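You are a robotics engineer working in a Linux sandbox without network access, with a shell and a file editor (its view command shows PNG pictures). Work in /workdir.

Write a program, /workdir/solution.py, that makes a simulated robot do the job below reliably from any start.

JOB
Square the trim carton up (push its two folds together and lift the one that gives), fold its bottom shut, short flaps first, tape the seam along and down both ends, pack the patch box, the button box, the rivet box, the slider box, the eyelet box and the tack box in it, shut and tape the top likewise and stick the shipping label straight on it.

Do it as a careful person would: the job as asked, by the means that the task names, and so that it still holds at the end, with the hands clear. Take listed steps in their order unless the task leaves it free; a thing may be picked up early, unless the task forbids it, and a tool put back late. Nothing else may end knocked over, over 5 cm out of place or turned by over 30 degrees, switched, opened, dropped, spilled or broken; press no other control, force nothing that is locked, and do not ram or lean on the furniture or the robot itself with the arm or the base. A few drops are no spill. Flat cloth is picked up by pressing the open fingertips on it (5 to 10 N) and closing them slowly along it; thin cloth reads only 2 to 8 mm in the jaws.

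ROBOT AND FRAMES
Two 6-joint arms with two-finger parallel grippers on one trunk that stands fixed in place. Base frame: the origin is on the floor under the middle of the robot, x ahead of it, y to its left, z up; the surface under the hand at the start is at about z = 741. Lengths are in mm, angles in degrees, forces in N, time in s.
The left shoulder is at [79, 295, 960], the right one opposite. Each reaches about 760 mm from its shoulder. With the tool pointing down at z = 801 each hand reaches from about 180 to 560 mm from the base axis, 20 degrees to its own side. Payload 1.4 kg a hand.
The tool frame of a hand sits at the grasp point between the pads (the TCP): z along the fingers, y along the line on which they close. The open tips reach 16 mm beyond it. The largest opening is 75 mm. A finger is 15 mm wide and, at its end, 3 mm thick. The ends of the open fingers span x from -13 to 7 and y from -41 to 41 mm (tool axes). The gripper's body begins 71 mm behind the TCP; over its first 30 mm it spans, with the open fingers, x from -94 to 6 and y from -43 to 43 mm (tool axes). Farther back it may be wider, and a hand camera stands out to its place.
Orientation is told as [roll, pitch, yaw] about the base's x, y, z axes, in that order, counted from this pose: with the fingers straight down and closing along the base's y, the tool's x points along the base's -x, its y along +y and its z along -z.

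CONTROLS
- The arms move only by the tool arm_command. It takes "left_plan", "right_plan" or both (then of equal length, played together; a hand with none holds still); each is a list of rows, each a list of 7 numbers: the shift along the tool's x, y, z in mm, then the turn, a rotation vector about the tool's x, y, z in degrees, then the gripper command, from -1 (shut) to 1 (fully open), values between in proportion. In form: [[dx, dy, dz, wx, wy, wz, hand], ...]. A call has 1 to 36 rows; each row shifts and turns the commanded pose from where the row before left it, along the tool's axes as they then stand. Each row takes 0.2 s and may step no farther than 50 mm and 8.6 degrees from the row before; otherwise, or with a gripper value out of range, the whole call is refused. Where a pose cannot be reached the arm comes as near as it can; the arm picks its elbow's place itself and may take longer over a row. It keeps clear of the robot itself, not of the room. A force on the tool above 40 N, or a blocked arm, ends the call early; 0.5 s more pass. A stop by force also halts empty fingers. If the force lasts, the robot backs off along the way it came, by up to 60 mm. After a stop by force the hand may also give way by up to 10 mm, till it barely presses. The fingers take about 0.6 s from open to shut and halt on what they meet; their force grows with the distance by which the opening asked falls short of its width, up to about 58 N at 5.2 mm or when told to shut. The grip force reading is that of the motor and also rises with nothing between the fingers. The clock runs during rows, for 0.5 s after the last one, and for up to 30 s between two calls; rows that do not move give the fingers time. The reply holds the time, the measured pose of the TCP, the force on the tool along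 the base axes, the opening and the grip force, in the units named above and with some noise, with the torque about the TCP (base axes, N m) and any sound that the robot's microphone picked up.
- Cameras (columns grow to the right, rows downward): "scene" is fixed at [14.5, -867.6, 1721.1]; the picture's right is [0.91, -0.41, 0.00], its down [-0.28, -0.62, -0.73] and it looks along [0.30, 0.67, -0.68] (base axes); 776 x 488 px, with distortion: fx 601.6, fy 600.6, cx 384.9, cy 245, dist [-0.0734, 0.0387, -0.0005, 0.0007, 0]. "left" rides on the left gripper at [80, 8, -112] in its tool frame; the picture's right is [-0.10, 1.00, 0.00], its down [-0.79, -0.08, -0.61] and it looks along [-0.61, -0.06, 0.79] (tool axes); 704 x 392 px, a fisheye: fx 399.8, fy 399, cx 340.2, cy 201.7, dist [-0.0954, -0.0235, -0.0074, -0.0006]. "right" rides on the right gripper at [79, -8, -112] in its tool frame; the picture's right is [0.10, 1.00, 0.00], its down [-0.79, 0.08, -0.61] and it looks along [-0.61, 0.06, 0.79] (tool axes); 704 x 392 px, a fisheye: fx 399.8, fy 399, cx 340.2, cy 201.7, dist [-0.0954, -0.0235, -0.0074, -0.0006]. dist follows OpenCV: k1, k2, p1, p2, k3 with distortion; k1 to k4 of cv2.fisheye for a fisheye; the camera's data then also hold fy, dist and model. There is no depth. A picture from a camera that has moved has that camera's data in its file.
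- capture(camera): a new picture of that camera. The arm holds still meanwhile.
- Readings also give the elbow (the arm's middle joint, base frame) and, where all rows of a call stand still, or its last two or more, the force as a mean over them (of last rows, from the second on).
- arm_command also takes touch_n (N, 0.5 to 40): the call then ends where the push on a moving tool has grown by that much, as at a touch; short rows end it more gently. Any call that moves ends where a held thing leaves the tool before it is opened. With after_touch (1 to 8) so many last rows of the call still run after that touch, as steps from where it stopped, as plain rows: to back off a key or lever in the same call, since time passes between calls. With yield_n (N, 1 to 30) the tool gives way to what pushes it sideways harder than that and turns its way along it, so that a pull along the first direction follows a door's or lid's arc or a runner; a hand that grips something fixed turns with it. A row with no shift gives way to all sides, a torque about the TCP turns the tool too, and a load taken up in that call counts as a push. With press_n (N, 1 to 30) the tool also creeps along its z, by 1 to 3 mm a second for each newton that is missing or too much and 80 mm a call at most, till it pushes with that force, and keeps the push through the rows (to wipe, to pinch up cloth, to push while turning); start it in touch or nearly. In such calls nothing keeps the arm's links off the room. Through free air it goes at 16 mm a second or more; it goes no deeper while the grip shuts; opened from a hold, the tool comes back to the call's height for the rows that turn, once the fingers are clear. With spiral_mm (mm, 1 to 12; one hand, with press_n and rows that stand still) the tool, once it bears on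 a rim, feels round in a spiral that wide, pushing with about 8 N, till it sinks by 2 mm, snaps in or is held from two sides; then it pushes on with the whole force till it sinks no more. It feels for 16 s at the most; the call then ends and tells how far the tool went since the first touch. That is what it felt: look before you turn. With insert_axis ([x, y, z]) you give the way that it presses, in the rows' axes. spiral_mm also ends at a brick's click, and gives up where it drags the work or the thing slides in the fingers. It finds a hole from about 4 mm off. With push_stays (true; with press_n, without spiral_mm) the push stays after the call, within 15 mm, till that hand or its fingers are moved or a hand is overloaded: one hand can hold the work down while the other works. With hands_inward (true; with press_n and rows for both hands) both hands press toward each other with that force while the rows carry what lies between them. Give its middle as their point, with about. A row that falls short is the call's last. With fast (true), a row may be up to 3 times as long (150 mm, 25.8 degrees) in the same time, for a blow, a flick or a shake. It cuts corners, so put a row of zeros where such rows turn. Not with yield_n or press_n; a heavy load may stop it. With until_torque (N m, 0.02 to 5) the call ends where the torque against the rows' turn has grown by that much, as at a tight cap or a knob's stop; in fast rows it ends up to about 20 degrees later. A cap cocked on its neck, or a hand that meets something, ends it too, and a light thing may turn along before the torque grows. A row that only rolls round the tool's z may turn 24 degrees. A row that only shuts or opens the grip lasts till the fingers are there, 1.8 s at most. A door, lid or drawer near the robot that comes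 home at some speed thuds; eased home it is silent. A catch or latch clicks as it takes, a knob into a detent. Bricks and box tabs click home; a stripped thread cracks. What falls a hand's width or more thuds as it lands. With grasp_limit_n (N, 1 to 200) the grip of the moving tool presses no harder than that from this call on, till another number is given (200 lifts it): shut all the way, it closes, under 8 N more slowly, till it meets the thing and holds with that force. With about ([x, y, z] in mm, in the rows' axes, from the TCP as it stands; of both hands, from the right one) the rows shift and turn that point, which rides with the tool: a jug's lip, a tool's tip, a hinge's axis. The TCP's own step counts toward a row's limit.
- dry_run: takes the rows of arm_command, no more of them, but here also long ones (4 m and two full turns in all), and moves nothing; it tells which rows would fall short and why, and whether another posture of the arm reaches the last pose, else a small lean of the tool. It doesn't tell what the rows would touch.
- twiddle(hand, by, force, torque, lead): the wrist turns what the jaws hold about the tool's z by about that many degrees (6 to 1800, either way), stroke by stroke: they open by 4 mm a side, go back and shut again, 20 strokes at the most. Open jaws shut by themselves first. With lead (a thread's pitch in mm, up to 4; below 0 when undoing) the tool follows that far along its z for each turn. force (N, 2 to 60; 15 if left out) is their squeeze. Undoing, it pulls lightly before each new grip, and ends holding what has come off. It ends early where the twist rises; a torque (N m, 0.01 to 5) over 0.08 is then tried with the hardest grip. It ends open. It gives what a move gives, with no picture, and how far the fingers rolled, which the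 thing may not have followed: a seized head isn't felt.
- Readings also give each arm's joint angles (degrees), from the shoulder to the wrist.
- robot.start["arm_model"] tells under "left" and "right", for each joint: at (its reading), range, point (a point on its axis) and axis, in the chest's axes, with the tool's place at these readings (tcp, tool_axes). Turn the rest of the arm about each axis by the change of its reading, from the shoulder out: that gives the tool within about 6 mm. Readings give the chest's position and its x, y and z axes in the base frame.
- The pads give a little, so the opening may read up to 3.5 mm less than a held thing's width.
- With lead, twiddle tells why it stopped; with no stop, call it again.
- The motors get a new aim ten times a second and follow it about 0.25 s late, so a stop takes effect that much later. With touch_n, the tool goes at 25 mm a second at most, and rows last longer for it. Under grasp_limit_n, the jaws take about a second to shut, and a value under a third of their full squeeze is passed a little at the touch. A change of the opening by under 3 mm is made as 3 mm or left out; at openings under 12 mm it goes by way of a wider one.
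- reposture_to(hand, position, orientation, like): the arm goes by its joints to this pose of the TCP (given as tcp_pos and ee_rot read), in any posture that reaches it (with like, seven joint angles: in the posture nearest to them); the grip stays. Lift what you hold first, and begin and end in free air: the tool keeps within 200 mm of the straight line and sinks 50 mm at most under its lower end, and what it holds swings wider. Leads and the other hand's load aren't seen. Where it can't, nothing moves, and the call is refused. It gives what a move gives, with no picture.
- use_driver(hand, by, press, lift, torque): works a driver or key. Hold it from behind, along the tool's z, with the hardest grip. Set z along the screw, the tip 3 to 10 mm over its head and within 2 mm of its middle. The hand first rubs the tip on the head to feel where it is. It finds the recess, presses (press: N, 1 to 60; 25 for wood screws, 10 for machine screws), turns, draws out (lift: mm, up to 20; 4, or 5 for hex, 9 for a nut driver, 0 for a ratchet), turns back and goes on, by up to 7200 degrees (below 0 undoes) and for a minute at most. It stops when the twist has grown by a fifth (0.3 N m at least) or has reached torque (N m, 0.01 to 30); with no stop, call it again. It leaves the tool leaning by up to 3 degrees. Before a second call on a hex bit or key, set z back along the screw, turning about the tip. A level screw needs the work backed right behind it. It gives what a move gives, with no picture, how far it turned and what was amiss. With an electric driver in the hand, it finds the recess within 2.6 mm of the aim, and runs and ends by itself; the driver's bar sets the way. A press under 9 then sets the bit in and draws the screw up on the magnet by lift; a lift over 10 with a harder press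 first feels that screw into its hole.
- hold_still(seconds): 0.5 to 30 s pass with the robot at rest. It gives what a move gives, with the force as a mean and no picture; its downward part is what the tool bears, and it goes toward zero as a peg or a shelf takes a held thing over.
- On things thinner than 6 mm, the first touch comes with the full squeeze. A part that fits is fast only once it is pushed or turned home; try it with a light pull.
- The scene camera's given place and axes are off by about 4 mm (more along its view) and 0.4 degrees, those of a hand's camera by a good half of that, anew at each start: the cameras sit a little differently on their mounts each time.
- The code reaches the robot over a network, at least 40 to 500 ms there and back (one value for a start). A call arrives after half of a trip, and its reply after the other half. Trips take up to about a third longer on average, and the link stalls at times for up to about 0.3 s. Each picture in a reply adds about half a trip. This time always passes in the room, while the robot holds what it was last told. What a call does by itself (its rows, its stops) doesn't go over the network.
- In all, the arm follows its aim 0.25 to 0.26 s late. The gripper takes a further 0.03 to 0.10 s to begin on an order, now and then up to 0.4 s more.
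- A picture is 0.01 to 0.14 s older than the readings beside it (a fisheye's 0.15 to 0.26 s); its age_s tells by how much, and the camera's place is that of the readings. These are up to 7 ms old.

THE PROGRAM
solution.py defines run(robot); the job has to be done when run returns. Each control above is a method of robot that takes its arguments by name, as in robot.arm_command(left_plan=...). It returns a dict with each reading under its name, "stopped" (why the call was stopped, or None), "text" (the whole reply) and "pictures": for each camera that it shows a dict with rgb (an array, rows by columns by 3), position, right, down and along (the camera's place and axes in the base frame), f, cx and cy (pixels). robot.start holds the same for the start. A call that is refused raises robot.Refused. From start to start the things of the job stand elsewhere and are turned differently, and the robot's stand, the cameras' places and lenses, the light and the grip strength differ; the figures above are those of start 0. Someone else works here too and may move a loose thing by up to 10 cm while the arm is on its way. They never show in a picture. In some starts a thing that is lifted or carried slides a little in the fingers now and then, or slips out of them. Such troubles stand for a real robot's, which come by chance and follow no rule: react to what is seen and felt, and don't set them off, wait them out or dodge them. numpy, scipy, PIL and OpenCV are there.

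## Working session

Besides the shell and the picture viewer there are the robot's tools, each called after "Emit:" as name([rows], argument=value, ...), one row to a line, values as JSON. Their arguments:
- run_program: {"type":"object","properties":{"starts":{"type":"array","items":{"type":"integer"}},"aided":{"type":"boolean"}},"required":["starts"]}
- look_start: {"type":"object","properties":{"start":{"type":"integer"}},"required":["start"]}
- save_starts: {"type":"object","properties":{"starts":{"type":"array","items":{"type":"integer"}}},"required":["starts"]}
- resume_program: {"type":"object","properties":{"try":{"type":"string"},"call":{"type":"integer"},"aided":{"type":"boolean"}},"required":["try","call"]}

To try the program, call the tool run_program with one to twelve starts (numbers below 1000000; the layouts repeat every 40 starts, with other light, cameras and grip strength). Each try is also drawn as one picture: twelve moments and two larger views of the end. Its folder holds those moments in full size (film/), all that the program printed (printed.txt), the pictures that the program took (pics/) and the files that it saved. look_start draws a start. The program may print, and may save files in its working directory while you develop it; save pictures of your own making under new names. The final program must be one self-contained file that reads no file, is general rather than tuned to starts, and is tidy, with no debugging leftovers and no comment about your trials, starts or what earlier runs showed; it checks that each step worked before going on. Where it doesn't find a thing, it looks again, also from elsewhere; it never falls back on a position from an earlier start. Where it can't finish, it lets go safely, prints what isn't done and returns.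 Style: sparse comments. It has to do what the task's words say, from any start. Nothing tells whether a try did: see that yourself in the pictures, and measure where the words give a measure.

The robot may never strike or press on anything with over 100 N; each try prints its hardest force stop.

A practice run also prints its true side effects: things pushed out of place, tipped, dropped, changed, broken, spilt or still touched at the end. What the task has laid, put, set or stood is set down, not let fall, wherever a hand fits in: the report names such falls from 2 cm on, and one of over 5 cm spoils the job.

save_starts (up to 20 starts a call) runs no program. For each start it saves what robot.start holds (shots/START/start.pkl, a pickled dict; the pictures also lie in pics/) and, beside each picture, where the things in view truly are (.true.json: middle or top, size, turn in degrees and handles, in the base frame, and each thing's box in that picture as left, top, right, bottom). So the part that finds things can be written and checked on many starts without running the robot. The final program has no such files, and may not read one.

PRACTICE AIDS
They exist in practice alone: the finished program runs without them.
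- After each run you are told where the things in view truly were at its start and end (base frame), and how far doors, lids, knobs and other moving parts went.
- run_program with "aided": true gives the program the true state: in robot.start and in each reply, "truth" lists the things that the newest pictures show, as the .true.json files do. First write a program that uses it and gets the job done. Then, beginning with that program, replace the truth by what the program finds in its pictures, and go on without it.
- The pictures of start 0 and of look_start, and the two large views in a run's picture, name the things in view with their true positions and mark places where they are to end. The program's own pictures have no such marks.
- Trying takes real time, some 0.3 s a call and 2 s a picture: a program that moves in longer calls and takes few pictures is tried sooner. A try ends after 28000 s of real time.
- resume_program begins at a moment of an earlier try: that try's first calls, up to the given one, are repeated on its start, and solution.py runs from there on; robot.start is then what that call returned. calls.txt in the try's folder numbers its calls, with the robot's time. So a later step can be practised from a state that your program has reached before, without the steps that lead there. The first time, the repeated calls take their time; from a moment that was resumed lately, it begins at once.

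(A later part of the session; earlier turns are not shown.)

```bash
mkdir -p /workdir/src /workdir/old && cd /workdir && mv k[1-8].py t[2-4].py explore.py fitk.py old/ && python3 - <<'EOF'
s=open('/workdir/base.py').read()
s=s.replace('''def V(*a):''','''def cos(deg):
    return math.cos(math.radians(deg))


def sin(deg):
    return math.sin(math.radians(deg))


def norm(v):
    return float(np.linalg.norm(v))


def V(*a):''').replace('EZ = np.array([0.0, 0.0, 1.0])','EX, EY, EZ = np.eye(3)').replace('''SIDES = ("left", "right")
''','''SIDES = ("left", "right")
OTHER = {"left": "right", "right": "left"}
SIGN = {"left": 1, "right": -1}
TABLE = 741.0
OPEN, SHUT = 1.0, -1.0


class Failed(Exception):
    pass
''')
open('/workdir/src/a_math.py','w').write(s)
EOF
cat > src/b_arms.py <<'EOF'


# ---------------------------------------------------------------- arms

STIFFNESS = V(80, 80, 80, 10, 10, 10) * 1000
FRICTION = V(0.6, 1.0, 1.0, 0.25, 0.15, 0.15) * 1000
REST = V(-20, 10, 85, 60, 90, 0)


def block(centre, half, R=np.eye(3)):
    return np.asarray(centre, float), R, np.asarray(half, float)


def hand_spheres(width):
    """Rows of x, y, z and radius that cover the hand, in its tool frame."""
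    S = []
    for z in (13, -3, -20, -37, -54):
        thick = 2 + (16 - z) * 0.1
        for x in np.linspace(4, -10 - (16 - z) * 0.93, 2 + (16 - z) // 22):
            S += [(x, s * (width / 2 + thick), z, thick) for s in (1, -1)]
    S += [(x, y, -86, 16) for x in np.linspace(-80, -8, 4) for y in (-29, 0, 29)]
    S += [(-44, 0, z, 42) for z in (-130, -165, -200, -235)]
    S += [(25, 0, -110, 12), (50, 0, -115, 12), (87, 0, -121, 34)]
    return np.array(S, float)


class Arms:
    """Keeps the commanded poses and moves the arms; a pose is (position, rotation[, grip])."""

    def __init__(self, robot):
        self.robot = robot
        self.last = robot.start
        chest = np.array(robot.start["chest position"])
        self.kin = {s: Kin(robot.start["arm_model"][s], chest) for s in SIDES}
        self.cmd = {s: self.pose(s) for s in SIDES}
        self.grip = {s: min(OPEN, self.width(s) / 37.5 - 1) for s in SIDES}
        self.load = {s: np.zeros((0, 4)) for s in SIDES}
        self.room = {"fixed": [block((700, 0, TABLE - 100), (560, 1500, 100)), block((25, 0, 690), (135, 400, 100)),
                               block((860, 0, 860), (140, 900, 160))]}

    def pose(self, s):
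        return np.array(self.last[s + "_tcp_pos"], float), rpy(*self.last[s + "_ee_rot"])

    def width(self, s):
        return self.last[s + "_grip_width"]

    def q(self, s):
        return np.array(self.last[s + "_joint angles"])[Kin.J]

    def aim(self, s):
        return self.kin[s].ik(*self.cmd[s], self.q(s))[0]

    def solve(self, s, p, R):
        """Elbow-up joint angles for a pose, or None."""
        wrist = p + R @ V(-44, 0, -170)
        bearing = -SIGN[s] * math.degrees(math.atan2(wrist[1] - 300 * SIGN[s], wrist[0] - 60))
        seeds = [self.q(s)] + [V(bearing, 25, 100, j5, j6, j7) for j5, j6, j7 in
                               ((50, 90, 0), (40, 30, 80), (40, 30, -80), (-30, 90, 0), (30, 150, 70), (30, 150, -70))]
        for seed in seeds:
            q, miss = self.kin[s].ik(p, R, seed)
            if miss < 0.5 and -45 < q[1] < 100 and q[2] > 15:
                return q
        return None

    def lever(self, s, q, point):
        _, R, J = self.kin[s].jac(q)
        return J[:3] + np.cross(J[3:].T, R @ point).T

    def force(self, s, point):
        """The force that the hand exerts at a point of the tool, from how far the joints lag."""
        q = self.kin[s].ik(*self.pose(s), self.q(s))[0]
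        torque = STIFFNESS * np.radians(self.aim(s) - q)
        return np.linalg.lstsq(self.lever(s, q, point).T / FRICTION[:, None], torque / FRICTION, rcond=None)[0]

    def bend(self, s, pose, force, point):
        """The command that brings the soft arm to a pose while it exerts a force there."""
        q = self.solve(s, pose[0], pose[1])
        if q is None:
            raise Failed("a pose is out of reach")
        kin = self.kin[s]
        q = np.clip(q + np.degrees(self.lever(s, q, point).T @ force / STIFFNESS), kin.lim[:, 0] + 1, kin.lim[:, 1] - 1)
        return (*kin.chain(q)[:2], *pose[2:])

    def play(self, paths, **options):
        """Sends one row for each pose; returns why it was stopped, if it was."""
        for s, path in paths.items():
            q = self.q(s)
            for p, R, _ in path:
                q, miss = self.kin[s].ik(p, R, q)
                if miss > 1.5:
                    raise Failed("a pose is out of reach")
        for first in range(0, max(map(len, paths.values())), 36):
            plans = {}
            for s, path in paths.items():
                rows = plans[s + "_plan"] = []
                for p, R, grip in path[first:first + 36]:
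                    p0, R0 = self.cmd[s]
                    rows.append(np.r_[R0.T @ (p - p0), rotvec(R0.T @ R), np.clip(grip, SHUT, OPEN)].tolist())
                    self.cmd[s], self.grip[s] = (p, R), grip
            self.last = self.robot.arm_command(**plans, **options)
            if self.last["stopped"]:
                self.cmd.update({s: self.pose(s) for s in paths})
                return self.last["stopped"]
        return None

    def go(self, step=30, rows=1, **options):
        """Straight lines through the poses given under left and right, in step with each other."""
        ways = {s: options.pop(s) for s in SIDES if s in options}
        ways = {s: w if isinstance(w, list) else [w] for s, w in ways.items()}
        at = {s: (*self.cmd[s], self.grip[s]) for s in ways}
        paths = {s: [] for s in ways}
        for k in range(max(map(len, ways.values()))):
            to = {s: (*w[min(k, len(w) - 1)], at[s][2])[:3] for s, w in ways.items()}
            spin = {s: rotvec(at[s][1].T @ to[s][1]) for s in ways}
            n = max([rows] + [math.ceil(max(norm(to[s][0] - at[s][0]) / step, norm(spin[s]) / min(8, step / 2))) for s in ways])
            for s in ways:
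                paths[s] += [(at[s][0] + (to[s][0] - at[s][0]) * i / n, at[s][1] @ from_rotvec(spin[s] * i / n), to[s][2])
                             for i in range(1, n + 1)]
            at = to
        return self.play(paths, **options)

    def jaws(self, s, grip, **options):
        self.go(rows=3, **{s: (*self.cmd[s], grip)}, **options)
        return self.width(s)

    def shift(self, s, by, **options):
        return self.go(**{s: (self.cmd[s][0] + by, self.cmd[s][1])}, **options)

    def spheres(self, s, q):
        p, R, joints, _ = self.kin[s].chain(q)
        hand = np.vstack([hand_spheres(37.5 * (self.grip[s] + 1)), self.load[s]])
        links = np.vstack([np.linspace(joints[3], joints[2], 7), np.linspace(joints[2], joints[1], 5)[1:],
                           [joints[0] + EZ * z for z in (-10, -70)]])
        return np.vstack([hand[:, :3] @ R.T + p, links]), np.r_[hand[:, 3], np.full(len(links), 38)]

    def clearance(self, qs, moving):
        boxes = [b for group in self.room.values() for b in group]
        centre, turned, half = (np.array(a) for a in zip(*boxes))
        body = {s: self.spheres(s, q) for s, q in qs.items()}
        (P, r), (Q, t) = body["left"], body["right"]
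        least = (cdist(P, Q) - r[:, None] - t).min() - 10
        for s in moving:
            P, r = body[s]
            outside = np.abs(np.einsum("bpi,bij->bpj", P[:-2] - centre[:, None], turned)) - half[:, None]
            least = min(least, (np.linalg.norm(np.maximum(outside, 0), axis=2) - r[:-2]).min(),
                        (cdist(P[:-13], P[-6:]) - r[:-13, None] - r[-6:]).min())
        return least

    def route(self, goals, margin, tries):
        """A smooth curve in joint space that keeps clear of the room and the other arm."""
        now = {s: self.aim(s) for s in SIDES}
        ends = [self.clearance(now, goals), self.clearance({**now, **goals}, goals)]
        if ends[1] < 0:
            return None
        rng = np.random.default_rng(0)
        for attempt in range(tries):
            spread = V(22, 14, 22, 35, 35, 30) * min(1.5, attempt / 30)
            knots = {s: np.array([now[s], *np.clip([now[s] + (q - now[s]) * f + rng.normal(size=6) * spread for f in (1 / 3, 2 / 3)],
                                                  self.kin[s].lim[:, 0] + 4, self.kin[s].lim[:, 1] - 4), q]) for s, q in goals.items()}

            def curve(t, knots=knots):
                return {s: V((1 - t) ** 3, 3 * t * (1 - t) ** 2, 3 * t * t * (1 - t), t ** 3) @ k for s, k in knots.items()}

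            if all(self.clearance({**now, **curve(t)}, goals) >= min(margin, ends[0] - 3 + 100 * t, ends[1] - 3 + 100 * (1 - t))
                   for t in (np.arange(1, 37) * 17 % 37) / 37):
                return curve
        return None

    def travel(self, speed=1.0, margin=28, **targets):
        """Moves through free air to poses or joint angles, with the grip as it is."""
        goals = {s: t if isinstance(t, np.ndarray) else self.solve(s, t[0], t[1]) for s, t in targets.items()}
        if any(q is None for q in goals.values()):
            raise Failed("a pose is out of reach")
        curve = self.route(goals, margin, 150 if len(goals) > 1 else 500)
        if curve is None and len(goals) > 1:
            for s, q in goals.items():
                self.travel(speed, margin, **{s: q})
            return
        curve = curve or self.route(goals, margin / 2, 500)
        if curve is None:
            raise Failed("no free way for the arm")
        fine = np.linspace(0, 1, 41)
        poses = [[self.kin[s].chain(q)[:2] for s, q in curve(t).items()] for t in fine]
        length = np.cumsum([0] + [1e-6 + max(max(norm(b[0] - a[0]) / 44, norm(rotvec(a[1].T @ b[1])) / 7.5) for a, b in zip(*pair))
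                                  for pair in zip(poses, poses[1:])])
        pace = np.ones(math.ceil(length[-1] / speed) + 1)
        pace[[0, -1]] = 0.5
        times = np.interp(np.cumsum(pace) / pace.sum() * length[-1], length, fine)
        if self.play({s: [(*self.kin[s].chain(curve(t)[s])[:2], self.grip[s]) for t in times] for s in goals}):
            raise Failed("an arm was stopped on its way")

    def picture(self, camera):
        reply = self.robot.capture(camera=camera)
        self.last = {**self.last, **reply}
        return Cam(reply["pictures"][camera])


# ---------------------------------------------------------------- the carton's shape

LONG, SHORT, FLAP = 121.5, 86.5, 84.0
HINGE = (50.5, 47.0, 50.5, 47.0)


class Carton:
    """R's columns run along the seam, across it and toward the end being worked on.

    Walls 0 to 3 face -R[:, 1], R[:, 0], R[:, 1] and -R[:, 0]; flaps 0 to 3 are theirs at that end, 4 to 7 at the other.
    """

    def __init__(self, centre, R, shear=90.0, flaps=(0,) * 8):
        self.centre, self.R, self.shear, self.flaps = np.array(centre, float), R, shear, np.array(flaps, float)

    def panels(self):
        """Centre, axes and half sizes of the four walls and eight flaps."""
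        along, across, end = self.R.T
        slant = along * cos(self.shear) + across * sin(self.shear)
        walls, flaps = [], [None] * 8
        for i, (out, run, half) in enumerate(((-SHORT * slant, along, LONG), (LONG * along, slant, SHORT),
                                              (SHORT * slant, -along, LONG), (-LONG * along, -slant, SHORT))):
            inward = np.cross(end, run)
            walls.append(block(self.centre + out, (half, HINGE[i], 1.75), np.column_stack([run, end, inward])))
            for k, way in ((i, end), (i + 4, -end)):
                up = way * cos(self.flaps[k]) + inward * sin(self.flaps[k])
                flaps[k] = block(self.centre + out + way * HINGE[i] + up * FLAP / 2, (half - 3, FLAP / 2, 1.75),
                                 np.column_stack([run, up, np.cross(run, up)]))
        return walls + flaps
EOF
sed -i 's/^from scipy.spatial.transform import Rotation as Rot/from scipy.spatial.distance import cdist\nfrom scipy.spatial.transform import Rotation as Rot/' src/a_math.py
cat > devlib.py <<'EOF'


# ======== dev only
import json, pickle, base64, traceback
np.set_printoptions(suppress=True, linewidth=200, precision=1)
_LOG = open("log.txt", "w")
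_print = print
def print(*a):
    _print(*a, file=_LOG, flush=True)
def I(v):
    return ",".join("%d" % round(x) for x in np.ravel(v))
class Rec:
    def __init__(self, r):
        self._r, self.n, self.a = r, RESUME["n"] if RESUME else 0, None
        self.start, self.Refused = r.start, r.Refused
        self.mock = hasattr(type(r), "mock")
        self.f = open("state.txt", "w"); self.mem = {}
        self.truth = {t["name"]: t for t in r.start.get("truth", [])}; self.cur = dict(self.truth)
        if RESUME:
            self.start.update({k: v for k, v in RESUME["last"].items() if k not in r.start})
            self.mem = pickle.loads(base64.b64decode(RESUME["mem"])) if isinstance(RESUME["mem"], str) else {}
        self.start.setdefault("arm_model", MODEL); self.start.setdefault("chest position", [0, 0, 960])
    def __getattr__(self, name):
        def call(**kw):
            out = getattr(self._r, name)(**kw)
            self.n += 1; a = self.a
            if name == "capture" and "truth" in out:
                self.cur = {t["name"]: t for t in out["truth"]}; self.truth.update(self.cur)
            if out.get("stopped"): print("  STOP #%d" % self.n, out["stopped"][:150])
            if out.get("sound"): print("  SOUND #%d" % self.n, out["sound"])
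            cmd = None if out.get("stopped") else {s: [a.cmd[s][0].tolist(), a.cmd[s][1].tolist()] for s in SIDES}
            last = {k: v for k, v in {**a.last, **out}.items() if k.startswith(SIDES) or k == "time_s"}
            self.f.write(json.dumps({"n": self.n, "cmd": cmd, "grip": a.grip, "last": last, "mem": base64.b64encode(pickle.dumps(self.mem)).decode(), "truth": list(self.cur.values()) if name == "capture" else None}) + "\n"); self.f.flush()
            return out
        return call
def attach(r, a):
    r.a = a
    if r.mock: r._r.a = a; r._r.rec = r
    if RESUME:
        if RESUME["cmd"]: a.cmd = {s: (np.array(v[0]), np.array(v[1])) for s, v in RESUME["cmd"].items()}
        a.grip = RESUME["grip"]
    return a
def mkarms(robot):
    r = Rec(robot); return attach(r, Arms(r))
def true_carton(T, like):
    """The true carton, labelled as near as possible to the carton 'like'."""
    names = ("front", "left", "back", "right")
    g = [v["now"] if "back" not in k else 180 - v["now"] for k, v in T.items() if k.endswith("wall") and k.startswith("trim")]
    g = g[0] if g else 90
    d = V(-cos(g), sin(g), 0) * 86.5
    L = {"front": -d, "back": d, "left": V(-121.5, 0, 0), "right": V(121.5, 0, 0)}
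    d = V(cos(g), sin(g), 0) * 86.5; L["front"], L["back"] = -d, d
    A, B, W = [], [], []
    for n, t in T.items():
        k = n.split()
        if n == "trim carton": A.append(L["front"]); B.append(t["centre"])
        elif n.startswith("trim carton") and k[-1] == "wall": A.append(L[k[2]]); B.append(t["centre"])
        elif n.startswith("trim carton") and k[-1] == "flap":
            A.append(L[k[2]] + EZ * (50.5 if k[2] in ("front", "back") else 47) * (1 if k[3] == "top" else -1)); B.append(t["pivot"])
    if len(A) < 3: return None
    A, B = np.array(A, float), np.array(B, float)
    best = None
    for sx in (1, -1):
        A2 = A * V(sx, 1, 1)
        r, e = Rot.align_vectors(B - B.mean(0), A2 - A2.mean(0))
        if best is None or e < best[0] - 1 or (sx == HAND and e < best[0] + 1): best = (e, r.as_matrix(), A2, sx)
    e, R, A2, sx = best
    c = B.mean(0) - R @ A2.mean(0)
    S = max((np.diag(s) for s in ((1, 1, 1), (-1, -1, 1), (1, -1, -1), (-1, 1, -1))), key=lambda S: np.trace(like.R.T @ R @ S))
    g = g if sx == 1 else 180 - g
    out = Carton(c, R @ S, g if S[2, 2] > 0 else 180 - g, like.flaps)
    for i, o in enumerate((-EY, EX, EY, -EX)):
        o = S @ o
        nm = "front" if o[1] < -.5 else "back" if o[1] > .5 else "right" if o[0] * sx > 0 else "left"
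        for k, top in ((i, S[2, 2] > 0), (i + 4, S[2, 2] < 0)):
            t = T.get("trim carton %s %s flap" % (nm, "top" if top else "bottom"))
            if t: out.flaps[k] = t["now"]
    out.err = e
    return out
HAND = 1
def show(C):
    return "C %s yaw %.0f e3 %s shear %.0f flaps %s | %s" % (I(C.centre), math.degrees(math.atan2(-C.R[0, 0], C.R[1, 0])), I(C.R[:, 2] * 100), C.shear, I(C.flaps[:4]), I(C.flaps[4:]))
def see(a, C, cam="scene", quiet=False):
    a.picture(cam); r = a.robot
    if not r.mock:
        C = true_carton(r.cur, C) or C
        if not quiet: print("      #%d" % r.n, show(C), "e%.0f" % getattr(C, "err", -1))
    a.room["carton"] = C.panels()
    return C
def expect(a, C):
    a.room["carton"] = C.panels(); return C
def rep(a, s, pt=V(0, 0, 16)):
    p, R = a.pose(s)
    return "%s %s rpy %s lag %s F %s w %.1f" % (s[0], I(p), I(to_rpy(R)), I(a.cmd[s][0] - p), I(a.force(s, pt)), a.width(s))
EOF
grep '^MODEL' bot0.py >> devlib.py
cat > mk.py <<'EOF'
"""mk.py test.py [try call]: builds solution.py and runs it on the mock."""
import sys, json, os, glob, traceback, time
R = None
if len(sys.argv) > 2:
    d = glob.glob("/workdir/runs/%03d_*" % int(sys.argv[2]))[0]
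    R = [x for x in map(json.loads, open(d + "/state.txt")) if x["n"] == int(sys.argv[3])][0]
    R.pop("truth", None)
src = "".join(open(f).read() for f in sorted(glob.glob("/workdir/src/*.py"))) + "\nRESUME = %r\n" % R + open("devlib.py").read() + open(sys.argv[1]).read()
open("solution.py", "w").write(src)
os.chdir("tmp")
M = {}
exec(compile(src, "/workdir/solution.py", "exec"), M)
import numpy as np, pickle
class Mock:
    mock = True
    class Refused(Exception): pass
    def __init__(s):
        d = pickle.load(open("/workdir/shots/%s/start.pkl" % os.environ.get("S", "7"), "rb"))
        s.start = d; s.t = 0
        s.kin = {h: M["Kin"](d["arm_model"][h], np.array(d["chest position"])) for h in M["SIDES"]}
        if R: d.update(R["last"])
        s.P = {h: (np.array(d[h + "_tcp_pos"], float), M["rpy"](*d[h + "_ee_rot"])) for h in M["SIDES"]}
        if R and R["cmd"]: s.P = {h: tuple(map(np.array, v)) for h, v in R["cmd"].items()}
        s.q = {h: s.kin[h].ik(*s.P[h], np.array(d[h + "_joint angles"])[M["Kin"].J])[0] for h in M["SIDES"]}
        s.w = {h: d[h + "_grip_width"] for h in M["SIDES"]}
        d.update(s.reply())
    def reply(s):
        d = {"stopped": None, "time_s": s.t, "text": ""}
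        for h in M["SIDES"]:
            d.update({h + "_tcp_pos": s.P[h][0].tolist(), h + "_ee_rot": M["to_rpy"](s.P[h][1]).tolist(), h + "_force": [0,0,0], h + "_torque": [0,0,0], h + "_grip_width": s.w[h], h + "_joint angles": np.insert(s.q[h], 2, 0).tolist()})
        return d
    def arm_command(s, left_plan=None, right_plan=None, **kw):
        plans = {h: r for h, r in (("left", left_plan), ("right", right_plan)) if r}
        low = {}; a = s.a
        def note(k, v, lim):
            if v < lim: low[k] = min(low.get(k, 99), round(v))
        for i in range(len(left_plan or right_plan)):
            for h, rows in plans.items():
                r = rows[i]
                assert np.linalg.norm(r[:3]) <= 50 and np.linalg.norm(r[3:6]) <= 8.6, r
                p, Rm = s.P[h]
                s.P[h] = p + Rm @ r[:3], Rm @ M["from_rotvec"](r[3:6]); s.w[h] = round(37.5 * (r[6] + 1))
                s.q[h] = s.kin[h].ik(*s.P[h], s.q[h])[0]
                note(h[0] + ":joint", s.kin[h].margin(s.q[h]), 5)
            B = {h: a.spheres(h, s.q[h]) for h in M["SIDES"]}
            def lab(h, k):
                n = len(B[h][0]); nl = len(a.load[h]); nf = n - 13 - nl - 19
                return "finger" if k < nf else "body" if k < nf + 12 else "wrist" if k < nf + 16 else "cam" if k < nf + 19 else "load" if k < n - 13 else "arm"
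            for h in plans:
                P, r = B[h]
                for g, boxes in a.room.items():
                    for j, (c, Rb, half) in enumerate(boxes):
                        d = np.linalg.norm(np.maximum(np.abs((P[:-2] - c) @ Rb) - half, 0), axis=1) - r[:-2]
                        for k in np.where(d < 8)[0]:
                            if lab(h, k) != "finger" or g != "carton": note("%s:%s-%s%d" % (h[0], lab(h, k), g, j), d[k], 8)
                note(h[0] + ":self", (M["cdist"](P[:-13], P[-6:]) - r[:-13, None] - r[-6:]).min(), 15)
            d = M["cdist"](B["left"][0], B["right"][0]) - B["left"][1][:, None] - B["right"][1]
            i, j = np.unravel_index(d.argmin(), d.shape); note(lab("left", i) + "/" + lab("right", j), d.min(), 20)
        if low: M["print"]("!", "#%d" % (s.rec.n + 1), " ".join("%s=%d" % kv for kv in low.items()))
        s.t += 0.2 * len(left_plan or right_plan) + 0.8
        return s.reply()
    def hold_still(s, seconds): return s.reply()
    def capture(s, camera): return {"pictures": s.start["pictures"]}
t0 = time.time()
try:
    m = Mock(); M["run"](m); print("mock ok, %.0f s (cpu %.0f)" % (m.t, time.time() - t0))
except Exception:
    print("after call", m.rec.n, "".join(traceback.format_exc().splitlines(True)[-13:]))
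print("".join(l for l in open("log.txt") if l.startswith("!") or os.environ.get("V")))
EOF
cat > t1.py <<'EOF'
def stand(x, y, yaw, z=877, flaps=(0,)*8):
    m = rz(yaw) @ EY
    return Carton((x, y, z), np.column_stack([m, np.cross(EZ, m), EZ]), 90, flaps)
def R_out(w, beta, tilt, roll):
    l = 135 - beta
    R = axes(-EZ*cos(l) - w*sin(l), -w*cos(l) + EZ*sin(l))
    return turn(w*cos(beta) + EZ*sin(beta), roll) @ turn(-w*sin(beta) + EZ*cos(beta), tilt) @ R
def palm(a, side, H, w, th, beta, s, psi, T, up=0, tilt=10, roll=-13):
    sg = SIGN[side]
    R = R_out(w, beta, sg*tilt, sg*roll)
    r = 84 + min(s, 0); pt = V(-13,0,16) + max(s, 0)*V(-.68,0,-.73)
    F = T / (r * sin(th + psi)) * (-w*sin(psi) - EZ*cos(psi)) if T else V(0,0,0)
    P = H - w*r*sin(th) + EZ*(r*cos(th) + up)
    return a.bend(side, (P - R@pt, R, -1), F, pt), pt
EOF
cp t1.py h1.py; cat >> t1.py <<'EOF'
def run(robot):
    a = mkarms(robot)
    C = see(a, stand(403,-15,71,flaps=(0,59,0,54,0,0,0,0)))
    m, n = C.R[:,0], -C.R[:,1]
    def P(s,*x):
        w = n*SIGN[s]
        return palm(a,s,C.centre+EZ*50.5+w*86.5+m*(45 if s=="left" else -30),w,*x,tilt=20 if s=="left" else 10,roll=-8 if s=="left" else -38)
    a.jaws("left", -1)
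    a.travel(**{s:P(s,0,66,35,0,0,35)[0] for s in SIDES})
    for x in [(0,62,35,25,100,0),(12,63,35,25,350,0),(25,66,35,22,500,0),(40,72,35,18,600,0),(55,78,35,10,700,0),(70,85,35,4,700,0),(90,95,35,0,700,0)]:
        tg = {s:P(s,*x) for s in SIDES}
        a.go(step=8,**{s:tg[s][0] for s in SIDES})
        print(x[0], [I(a.force(s,tg[s][1])) for s in SIDES])
        C.flaps[[0,2]] = x[0]+8; see(a, C)
    see(a,C,"left"); see(a,C,"right")
EOF
python3 mk.py t1.py 34 98
```

```text
mock ok, 18 s (cpu 0)
! #108 r:body-carton7=8
! #110 r:body-carton7=-9 l:body-carton5=-2 r:body-carton6=3 r:wrist-carton7=6
! #112 l:body-carton5=-13 r:body-carton2=-1 r:body-carton6=-7 r:body-carton7=-14 r:wrist-carton7=-9 l:body-carton0=3 l:body-carton4=3 l:wrist-carton5=0
! #114 l:body-carton0=-9 l:body-carton4=-10 l:body-carton5=-16 l:wrist-carton5=-17 r:body-carton2=-14 r:body-carton6=-16 r:body-carton7=-16 r:wrist-carton7=-23 r:body-carton3=6
```

Emit:
resume_program(try="runs/034_start7", call=98, aided=true)

```text
start 7: the program ran to its end; ended at 173 s after 19 calls; force stops 0; side effects: tc carton back is still touched; tc carton back top is still touched; tc carton front bottom is still touched; picture: runs/035_start7/film.png
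truly, at the start (base frame, mm): trim carton middle [406.0, -35.0, 743.0], turned -93.0 degrees; patch box middle [633.0, 15.0, 759.0], turned -124.0 degrees; trim carton inside top [361.0, -33.0, 829.0], turned -93.0 degrees; button box middle [359.0, 185.0, 757.0], turned 148.0 degrees; rivet box middle [633.0, 206.0, 755.0], turned -108.0 degrees; slider box middle [594.0, 301.0, 755.0], turned -48.0 degrees; eyelet box middle [635.0, -131.0, 754.0], turned 81.0 degrees; tack box middle [361.0, 346.0, 754.0], turned 72.0 degrees; shipping label middle [516.0, -414.0, 815.0], turned -85.0 degrees; trim carton front bottom flap middle [312.0, -30.0, 743.0], turned to 0.0 degrees (shut 90.0, open 0.0); trim carton left bottom flap middle [318.0, 5.0, 750.0], turned to 0.0 degrees (shut 90.0, open 0.0); trim carton left wall middle [408.0, 1.0, 750.0], turned to 2.0 degrees (shut 90.0, open 0.0); trim carton back bottom flap middle [305.0, -200.0, 753.0], turned to 0.0 degrees (shut 90.0, open 0.0); trim carton back wall middle [398.0, -204.0, 753.0], turned to 178.0 degrees (shut 90.0, open 0.0); trim carton right bottom flap middle [307.0, -235.0, 746.0], turned to -0.0 degrees (shut 90.0, open 0.0); trim carton right wall middle [397.0, -240.0, 746.0], turned to 2.0 degrees (shut 90.0, open 0.0)
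truly, at the end (base frame, mm): trim carton middle [339.0, -148.0, 863.0], turned -7.0 degrees; patch box middle [669.0, 15.0, 758.0], turned -91.0 degrees; button box middle [358.0, 188.0, 757.0], turned 149.0 degrees; rivet box middle [633.0, 206.0, 755.0], turned -108.0 degrees; slider box middle [594.0, 301.0, 755.0], turned -48.0 degrees; eyelet box middle [634.0, -134.0, 754.0], turned 84.0 degrees; tack box middle [361.0, 346.0, 754.0], turned 72.0 degrees; shipping label middle [516.0, -414.0, 815.0], turned -85.0 degrees; trim carton front bottom flap middle [356.0, -56.0, 864.0], turned to -7.9 degrees (shut 90.0, open 0.0); trim carton left bottom flap middle [244.0, -66.0, 947.0], turned to 58.7 degrees (shut 90.0, open 0.0); trim carton left wall middle [235.0, -135.0, 984.0], turned to 98.3 degrees (shut 90.0, open 0.0); trim carton right bottom flap middle [279.0, -66.0, 777.0], turned to 52.3 degrees (shut 90.0, open 0.0); trim carton back bottom flap middle [170.0, -33.0, 862.0], turned to -10.7 degrees (shut 90.0, open 0.0); trim carton front top flap middle [328.0, -241.0, 864.0], turned to -0.4 degrees (shut 90.0, open 0.0); trim carton back wall middle [166.0, -126.0, 863.0], turned to 81.7 degrees (shut 90.0, open 0.0); trim carton right wall middle [270.0, -139.0, 743.0], turned to 98.3 degrees (shut 90.0, open 0.0)
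truly, parts that move: trim carton front bottom flap turns from 90 (shut) to 0 (open) degrees: 0 at the start, -7.9 to 4.1 on the way, -7.9 at the end; trim carton left bottom flap turns from 90 (shut) to 0 (open) degrees: 0 at the start, 0 to 59.3 on the way, 58.7 at the end; trim carton left wall turns from 90 (shut) to 0 (open) degrees: 2 at the start, 2 to 98.3 on the way, 98.3 at the end; trim carton back bottom flap turns from 90 (shut) to 0 (open) degrees: 0 at the start, -10.7 to 0 on the way, -10.7 at the end; trim carton back wall turns from 90 (shut) to 0 (open) degrees: 178 at the start, 81.7 to 178 on the way, 81.7 at the end; trim carton right bottom flap turns from 90 (shut) to 0 (open) degrees: -0 at the start, -0 to 53.6 on the way, 52.3 at the end; trim carton right wall turns from 90 (shut) to 0 (open) degrees: 2 at the start, 2 to 98.3 on the way, 98.3 at the end; trim carton right top flap turns from 90 (shut) to 0 (open) degrees: 0.1 at the start, 0.1 to 0.1 on the way, 0.1 at the end
```

```bash
cd /workdir && ./last.sh
```

```text
/workdir/runs/035_start7
      #99 C 403,-15,877 yaw 72 e3 0,0,100 shear 89 flaps -2,59,1,54 | 0,0,0,0 e1
0 ['4,-3,-1', '1,3,0']
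      #103 C 296,-24,901 yaw 131 e3 17,95,27 shear 93 flaps -3,59,-1,52 | 0,2,0,0 e1
12 ['3,-3,-3', '1,3,-2']
      #105 C 276,-39,887 yaw 144 e3 19,94,27 shear 93 flaps -3,59,-1,52 | 0,2,0,0 e2
25 ['3,-6,-5', '2,4,-2']
      #107 C 272,-55,884 yaw 143 e3 19,95,26 shear 93 flaps -3,59,-1,52 | 0,2,0,0 e2
40 ['1,-5,-5', '1,3,-2']
      #109 C 265,-88,873 yaw -51 e3 15,97,17 shear 95 flaps -3,52,-4,59 | 0,0,0,2 e2
55 ['1,-6,-8', '1,3,-3']
      #111 C 259,-112,868 yaw 115 e3 -11,-99,-9 shear 84 flaps 0,2,63,54 | -5,59,-7,52 e2
70 ['1,-7,-11', '0,2,-2']
      #113 C 253,-131,864 yaw 84 e3 -9,-100,0 shear 82 flaps 0,59,78,54 | -7,59,-9,52 e2
90 ['2,-12,-21', '0,2,-2']
      #115 C 253,-137,863 yaw 83 e3 -12,-99,0 shear 82 flaps 0,59,98,54 | -8,59,-11,52 e2
      #116 C 253,-137,863 yaw 83 e3 -12,-99,0 shear 82 flaps 0,59,98,54 | -8,59,-11,52 e2
      #117 C 253,-137,863 yaw 83 e3 -12,-99,0 shear 82 flaps 0,59,98,54 | -8,59,-11,52 e2
```

View /workdir/runs/035_start7/film.png

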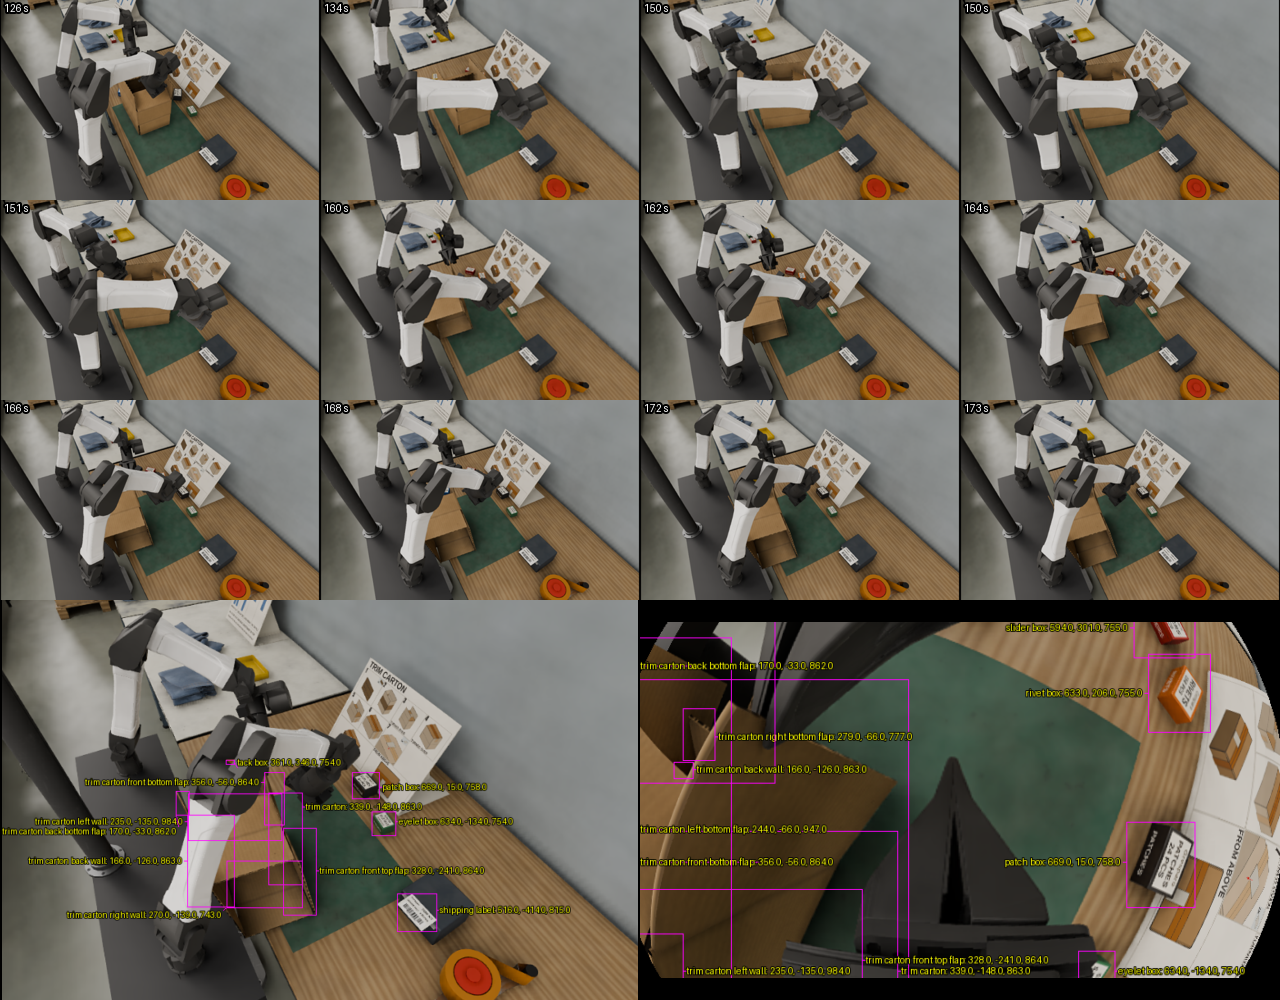

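```bash
cd /workdir && cat > t2.py <<'EOF'
def run(robot):
    a = mkarms(robot); r = a.robot
    T = dict(r.truth)
    if r.mock:
        T = {t["name"]: t for c in ("scene","left","right") for t in json.load(open("/workdir/shots/7/pics/000_%s.true.json" % c))["things"]}
    P = np.array([t["centre"] for n, t in T.items() if n.endswith(" box") or n == "shipping label"])
    a.room["stuff"] = [block((500, 0, 760), (350, 700, 75))]
    rng = np.random.default_rng(int(P.sum()))
    out = open("cal.txt", "w")
    for s in SIDES:
        o = OTHER[s]
        a.travel(**{o: V(-45, 0, 80, 60, 90, 0)})
        cam0 = Cam(r.start["pictures"][s]); p0, R0 = np.array(r.start[s + "_tcp_pos"]), rpy(*r.start[s + "_ee_rot"])
        tp, tR = R0.T @ (cam0.p - p0), R0.T @ cam0.R
        k = 0
        while k < 26:
            q = rng.uniform((-25, 5, 70, -50, 15, -110), (65, 60, 140, 84, 130, 110))
            p, R = a.kin[s].chain(q)[:2]
            if not (860 < p[2] < 1120 and 230 < p[0] < 640 and abs(p[1]) < 400 and R[2, 2] < 0.1): continue
            cam0.p, cam0.R = p + R @ tp, R @ tR
            uv = cam0.project(P); ok = (uv[:,0] > 60) & (uv[:,0] < 644) & (uv[:,1] > 30) & (uv[:,1] < 280) & ((P - cam0.p) @ cam0.R[:,2] > 50)
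            if ok.sum() < 4 or a.clearance({s: q, o: a.aim(o)}, [s]) < 30: continue
            try: a.travel(**{s: q})
            except Failed: continue
            a.go(rows=2, **{s: a.cmd[s]})
            c = a.picture(s); k += 1
            out.write(json.dumps({"side": s, "q": a.q(s).tolist(), "aim": a.aim(s).tolist(), "p": a.pose(s)[0].tolist(), "R": a.pose(s)[1].tolist(), "cp": c.p.tolist(), "cR": c.R.tolist(), "f": c.f.tolist(), "c": c.c.tolist(), "k": c.k.tolist(), "truth": list(r.cur.values()), "n": r.n, "model": r.start["arm_model"][s]}) + "\n"); out.flush()
    a.travel(left=REST, right=REST)
EOF
python3 mk.py t2.py
```

```text
mock ok, 243 s (cpu 3)
```

Emit:
run_program(starts=[7,0,3,12], aided=true)

```text
start 7: the program ran to its end; ended at 268 s after 159 calls; force stops 0; side effects: none; picture: runs/036_start7/film.png
truly, at the start (base frame, mm): trim carton middle [406.0, -35.0, 743.0], turned -93.0 degrees; patch box middle [633.0, 15.0, 759.0], turned -124.0 degrees; trim carton inside top [361.0, -33.0, 829.0], turned -93.0 degrees; button box middle [359.0, 185.0, 757.0], turned 148.0 degrees; rivet box middle [633.0, 206.0, 755.0], turned -108.0 degrees; slider box middle [594.0, 301.0, 755.0], turned -48.0 degrees; eyelet box middle [635.0, -131.0, 754.0], turned 81.0 degrees; tack box middle [361.0, 346.0, 754.0], turned 72.0 degrees; shipping label middle [516.0, -414.0, 815.0], turned -85.0 degrees; trim carton front bottom flap middle [312.0, -30.0, 743.0], turned to 0.0 degrees (shut 90.0, open 0.0); trim carton left bottom flap middle [318.0, 5.0, 750.0], turned to 0.0 degrees (shut 90.0, open 0.0); trim carton left wall middle [408.0, 1.0, 750.0], turned to 2.0 degrees (shut 90.0, open 0.0); trim carton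 back bottom flap middle [305.0, -200.0, 753.0], turned to 0.0 degrees (shut 90.0, open 0.0); trim carton back wall middle [398.0, -204.0, 753.0], turned to 178.0 degrees (shut 90.0, open 0.0); trim carton right bottom flap middle [307.0, -235.0, 746.0], turned to -0.0 degrees (shut 90.0, open 0.0); trim carton right wall middle [397.0, -240.0, 746.0], turned to 2.0 degrees (shut 90.0, open 0.0)
truly, at the end (base frame, mm): patch box middle [633.0, 15.0, 759.0], turned -124.0 degrees; button box middle [359.0, 185.0, 757.0], turned 148.0 degrees; rivet box middle [633.0, 206.0, 755.0], turned -108.0 degrees; slider box middle [594.0, 301.0, 755.0], turned -48.0 degrees; eyelet box middle [635.0, -131.0, 754.0], turned 81.0 degrees; tack box middle [361.0, 346.0, 754.0], turned 72.0 degrees; shipping label middle [516.0, -414.0, 815.0], turned -85.0 degrees; label feeder middle [577.0, -408.0, 777.0], turned -85.0 degrees; red tape gun middle [503.0, -584.0, 769.0], turned 5.0 degrees; trim carton right wall middle [397.0, -240.0, 746.0], turned to 2.0 degrees (shut 90.0, open 0.0); trim carton right top flap middle [487.0, -243.0, 746.0], turned to -0.0 degrees (shut 90.0, open 0.0); trim carton back wall middle [398.0, -204.0, 753.0], turned to 178.0 degrees (shut 90.0, open 0.0); trim carton right bottom flap middle [307.0, -235.0, 746.0], turned to -0.0 degrees (shut 90.0, open 0.0); trim carton back top flap middle [492.0, -208.0, 753.0], turned to 0.0 degrees (shut 90.0, open 0.0); trim carton back bottom flap middle [305.0, -200.0, 753.0], turned to 0.0 degrees (shut 90.0, open 0.0)
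truly, parts that move: trim carton front bottom flap turns from 90 (shut) to 0 (open) degrees: 0 at the start, 0 to 0 on the way, 0 at the end; trim carton left bottom flap turns from 90 (shut) to 0 (open) degrees: 0 at the start, 0 to 0 on the way, 0 at the end; trim carton left wall turns from 90 (shut) to 0 (open) degrees: 2 at the start, 2 to 2 on the way, 2 at the end; trim carton back bottom flap turns from 90 (shut) to 0 (open) degrees: 0 at the start, 0 to 0 on the way, 0 at the end; trim carton back wall turns from 90 (shut) to 0 (open) degrees: 178 at the start, 178 to 178 on the way, 178 at the end; trim carton right bottom flap turns from 90 (shut) to 0 (open) degrees: -0 at the start, -0 to -0 on the way, -0 at the end; trim carton right wall turns from 90 (shut) to 0 (open) degrees: 2 at the start, 2 to 2 on the way, 2 at the end; trim carton left top flap turns from 90 (shut) to 0 (open) degrees: 0 at the start, 0 to 0 on the way, 0 at the end

start 0: the program ran to its end; ended at 235 s after 159 calls; force stops 0; side effects: none; picture: runs/036_start0/film.png
truly, at the start (base frame, mm): trim carton middle [466.0, -51.0, 743.0], turned -84.0 degrees; patch box middle [420.0, 376.0, 758.0], turned -73.0 degrees; trim carton inside top [422.0, -55.0, 829.0], turned -84.0 degrees; button box middle [430.0, 225.0, 757.0], turned -72.0 degrees; rivet box middle [296.0, 271.0, 755.0], turned 54.0 degrees; slider box middle [338.0, 183.0, 755.0], turned -52.0 degrees; eyelet box middle [531.0, 209.0, 754.0], turned -103.0 degrees; tack box middle [624.0, 232.0, 754.0], turned -42.0 degrees; shipping label middle [613.0, -339.0, 815.0], turned -113.0 degrees; trim carton left bottom flap middle [373.0, -25.0, 750.0], turned to 0.0 degrees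 (shut 90.0, open 0.0); trim carton front bottom flap middle [373.0, -60.0, 743.0], turned to 0.0 degrees (shut 90.0, open 0.0); trim carton left wall middle [463.0, -16.0, 750.0], turned to 2.0 degrees (shut 90.0, open 0.0); trim carton back bottom flap middle [391.0, -229.0, 753.0], turned to 0.0 degrees (shut 90.0, open 0.0); trim carton right bottom flap middle [398.0, -264.0, 746.0], turned to -0.0 degrees (shut 90.0, open 0.0); trim carton back wall middle [484.0, -219.0, 753.0], turned to 178.0 degrees (shut 90.0, open 0.0); trim carton left top flap middle [552.0, -6.0, 750.0], turned to 0.0 degrees (shut 90.0, open 0.0)
truly, at the end (base frame, mm): trim carton middle [466.0, -51.0, 743.0], turned -84.0 degrees; patch box middle [420.0, 376.0, 758.0], turned -73.0 degrees; trim carton inside top [422.0, -55.0, 829.0], turned -84.0 degrees; button box middle [430.0, 225.0, 757.0], turned -72.0 degrees; rivet box middle [296.0, 271.0, 755.0], turned 54.0 degrees; slider box middle [338.0, 183.0, 755.0], turned -52.0 degrees; eyelet box middle [531.0, 209.0, 754.0], turned -103.0 degrees; tack box middle [624.0, 232.0, 754.0], turned -42.0 degrees; shipping label middle [613.0, -339.0, 815.0], turned -113.0 degrees; red tape gun middle [408.0, -498.0, 769.0], turned -6.0 degrees; trim carton right bottom flap middle [398.0, -264.0, 746.0], turned to -0.0 degrees (shut 90.0, open 0.0); trim carton right wall middle [488.0, -255.0, 746.0], turned to 2.0 degrees (shut 90.0, open 0.0); trim carton back bottom flap middle [391.0, -229.0, 753.0], turned to 0.0 degrees (shut 90.0, open 0.0); trim carton back wall middle [484.0, -219.0, 753.0], turned to 178.0 degrees (shut 90.0, open 0.0); label feeder middle [669.0, -363.0, 777.0], turned -113.0 degrees; trim carton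 right top flap middle [577.0, -245.0, 746.0], turned to -0.0 degrees (shut 90.0, open 0.0)
truly, parts that move: trim carton left bottom flap turns from 90 (shut) to 0 (open) degrees: 0 at the start, 0 to 0 on the way, 0 at the end; trim carton front bottom flap turns from 90 (shut) to 0 (open) degrees: 0 at the start, 0 to 0 on the way, 0 at the end; trim carton left wall turns from 90 (shut) to 0 (open) degrees: 2 at the start, 2 to 2 on the way, 2 at the end; trim carton back bottom flap turns from 90 (shut) to 0 (open) degrees: 0 at the start, 0 to 0 on the way, 0 at the end; trim carton right bottom flap turns from 90 (shut) to 0 (open) degrees: -0 at the start, -0 to -0 on the way, -0 at the end; trim carton back wall turns from 90 (shut) to 0 (open) degrees: 178 at the start, 178 to 178 on the way, 178 at the end; trim carton left top flap turns from 90 (shut) to 0 (open) degrees: 0 at the start, 0 to 0 on the way, 0 at the end; trim carton front top flap turns from 90 (shut) to 0 (open) degrees: 0 at the start, 0 to 0 on the way, 0 at the end

start 3: the program ran to its end; ended at 322 s after 159 calls; force stops 0; side effects: none; picture: runs/036_start3/film.png
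truly, at the start (base frame, mm): trim carton middle [462.0, -82.0, 743.0], turned -87.0 degrees; patch box middle [710.0, 221.0, 758.0], turned -60.0 degrees; trim carton inside top [417.0, -84.0, 829.0], turned -87.0 degrees; button box middle [416.0, 364.0, 757.0], turned 39.0 degrees; rivet box middle [369.0, 121.0, 755.0], turned -10.0 degrees; slider box middle [369.0, 206.0, 755.0], turned -163.0 degrees; eyelet box middle [551.0, 203.0, 754.0], turned 8.0 degrees; tack box middle [584.0, 285.0, 754.0], turned -96.0 degrees; shipping label middle [643.0, -463.0, 815.0], turned -63.0 degrees; trim carton front bottom flap middle [368.0, -87.0, 743.0], turned to 0.0 degrees (shut 90.0, open 0.0); trim carton left bottom flap middle [370.0, -52.0, 750.0], turned to 0.0 degrees (shut 90.0, open 0.0); trim carton back bottom flap middle [377.0, -257.0, 753.0], turned to 0.0 degrees (shut 90.0, open 0.0); trim carton left wall middle [460.0, -47.0, 750.0], turned to 2.0 degrees (shut 90.0, open 0.0); trim carton back wall middle [471.0, -252.0, 753.0], turned to 178.0 degrees (shut 90.0, open 0.0); trim carton left top flap middle [550.0, -42.0, 750.0], turned to 0.0 degrees (shut 90.0, open 0.0); trim carton front top flap middle [556.0, -77.0, 743.0], turned to 0.0 degrees (shut 90.0, open 0.0)
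truly, at the end (base frame, mm): trim carton middle [462.0, -82.0, 743.0], turned -87.0 degrees; patch box middle [710.0, 221.0, 758.0], turned -60.0 degrees; trim carton inside top [417.0, -84.0, 829.0], turned -87.0 degrees; button box middle [416.0, 364.0, 757.0], turned 39.0 degrees; rivet box middle [369.0, 121.0, 755.0], turned -10.0 degrees; slider box middle [369.0, 206.0, 755.0], turned -163.0 degrees; eyelet box middle [551.0, 203.0, 754.0], turned 8.0 degrees; tack box middle [584.0, 285.0, 754.0], turned -96.0 degrees; shipping label middle [643.0, -463.0, 815.0], turned -63.0 degrees; trim carton back bottom flap middle [377.0, -257.0, 753.0], turned to 0.0 degrees (shut 90.0, open 0.0); trim carton back wall middle [471.0, -252.0, 753.0], turned to 178.0 degrees (shut 90.0, open 0.0); red tape gun middle [487.0, -608.0, 769.0], turned -6.0 degrees; trim carton back top flap middle [565.0, -246.0, 753.0], turned to 0.0 degrees (shut 90.0, open 0.0); label feeder middle [697.0, -436.0, 777.0], turned -63.0 degrees; trim carton front bottom flap middle [368.0, -87.0, 743.0], turned to 0.0 degrees (shut 90.0, open 0.0)
truly, parts that move: trim carton front bottom flap turns from 90 (shut) to 0 (open) degrees: 0 at the start, 0 to 0 on the way, 0 at the end; trim carton left bottom flap turns from 90 (shut) to 0 (open) degrees: 0 at the start, 0 to 0 on the way, 0 at the end; trim carton back bottom flap turns from 90 (shut) to 0 (open) degrees: 0 at the start, 0 to 0 on the way, 0 at the end; trim carton left wall turns from 90 (shut) to 0 (open) degrees: 2 at the start, 2 to 2 on the way, 2 at the end; trim carton back wall turns from 90 (shut) to 0 (open) degrees: 178 at the start, 178 to 178 on the way, 178 at the end; trim carton left top flap turns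 from 90 (shut) to 0 (open) degrees: 0 at the start, 0 to 0 on the way, 0 at the end; trim carton front top flap turns from 90 (shut) to 0 (open) degrees: 0 at the start, 0 to 0 on the way, 0 at the end; trim carton back top flap turns from 90 (shut) to 0 (open) degrees: 0 at the start, 0 to 0 on the way, 0 at the end

start 12: the program ran to its end; ended at 281 s after 160 calls; force stops 0; side effects: none; picture: runs/036_start12/film.png
truly, at the start (base frame, mm): trim carton middle [459.0, -84.0, 743.0], turned -83.0 degrees; patch box middle [545.0, 222.0, 758.0], turned -107.0 degrees; trim carton inside top [415.0, -89.0, 829.0], turned -83.0 degrees; button box middle [434.0, 199.0, 757.0], turned 160.0 degrees; rivet box middle [348.0, 204.0, 755.0], turned 75.0 degrees; slider box middle [401.0, 287.0, 755.0], turned -178.0 degrees; eyelet box middle [615.0, -11.0, 755.0], turned 99.0 degrees; tack box middle [625.0, 65.0, 755.0], turned -139.0 degrees; shipping label middle [498.0, -456.0, 815.0], turned -94.0 degrees; trim carton front bottom flap middle [366.0, -95.0, 743.0], turned to 0.0 degrees (shut 90.0, open 0.0); trim carton left bottom flap middle [365.0, -60.0, 750.0], turned to 0.0 degrees (shut 90.0, open 0.0); trim carton back bottom flap middle [387.0, -264.0, 753.0], turned to 0.0 degrees (shut 90.0, open 0.0); trim carton left wall middle [455.0, -49.0, 750.0], turned to 2.0 degrees (shut 90.0, open 0.0); trim carton right bottom flap middle [395.0, -298.0, 746.0], turned to -0.0 degrees (shut 90.0, open 0.0); trim carton back wall middle [480.0, -252.0, 753.0], turned to 178.0 degrees (shut 90.0, open 0.0); trim carton right wall middle [484.0, -287.0, 746.0], turned to 2.0 degrees (shut 90.0, open 0.0)
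truly, at the end (base frame, mm): trim carton middle [459.0, -84.0, 743.0], turned -83.0 degrees; patch box middle [545.0, 222.0, 758.0], turned -107.0 degrees; trim carton inside top [415.0, -89.0, 829.0], turned -83.0 degrees; button box middle [434.0, 199.0, 757.0], turned 160.0 degrees; rivet box middle [348.0, 204.0, 755.0], turned 75.0 degrees; slider box middle [401.0, 287.0, 755.0], turned -178.0 degrees; eyelet box middle [615.0, -11.0, 755.0], turned 99.0 degrees; tack box middle [625.0, 65.0, 755.0], turned -139.0 degrees; shipping label middle [498.0, -456.0, 815.0], turned -94.0 degrees; label feeder middle [559.0, -461.0, 777.0], turned -94.0 degrees; trim carton right bottom flap middle [395.0, -298.0, 746.0], turned to -0.0 degrees (shut 90.0, open 0.0); trim carton back bottom flap middle [387.0, -264.0, 753.0], turned to 0.0 degrees (shut 90.0, open 0.0); trim carton right wall middle [484.0, -287.0, 746.0], turned to 2.0 degrees (shut 90.0, open 0.0); trim carton back wall middle [480.0, -252.0, 753.0], turned to 178.0 degrees (shut 90.0, open 0.0); red tape gun middle [494.0, -637.0, 769.0], turned 3.0 degrees; trim carton back top flap middle [573.0, -241.0, 753.0], turned to 0.0 degrees (shut 90.0, open 0.0)
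truly, parts that move: trim carton front bottom flap turns from 90 (shut) to 0 (open) degrees: 0 at the start, 0 to 0 on the way, 0 at the end; trim carton left bottom flap turns from 90 (shut) to 0 (open) degrees: 0 at the start, 0 to 0 on the way, 0 at the end; trim carton back bottom flap turns from 90 (shut) to 0 (open) degrees: 0 at the start, 0 to 0 on the way, 0 at the end; trim carton left wall turns from 90 (shut) to 0 (open) degrees: 2 at the start, 2 to 2 on the way, 2 at the end; trim carton right bottom flap turns from 90 (shut) to 0 (open) degrees: -0 at the start, -0 to -0 on the way, -0 at the end; trim carton back wall turns from 90 (shut) to 0 (open) degrees: 178 at the start, 178 to 178 on the way, 178 at the end; trim carton right wall turns from 90 (shut) to 0 (open) degrees: 2 at the start, 2 to 2 on the way, 2 at the end; trim carton left top flap turns from 90 (shut) to 0 (open) degrees: 0 at the start, 0 to 0 on the way, 0 at the end
```

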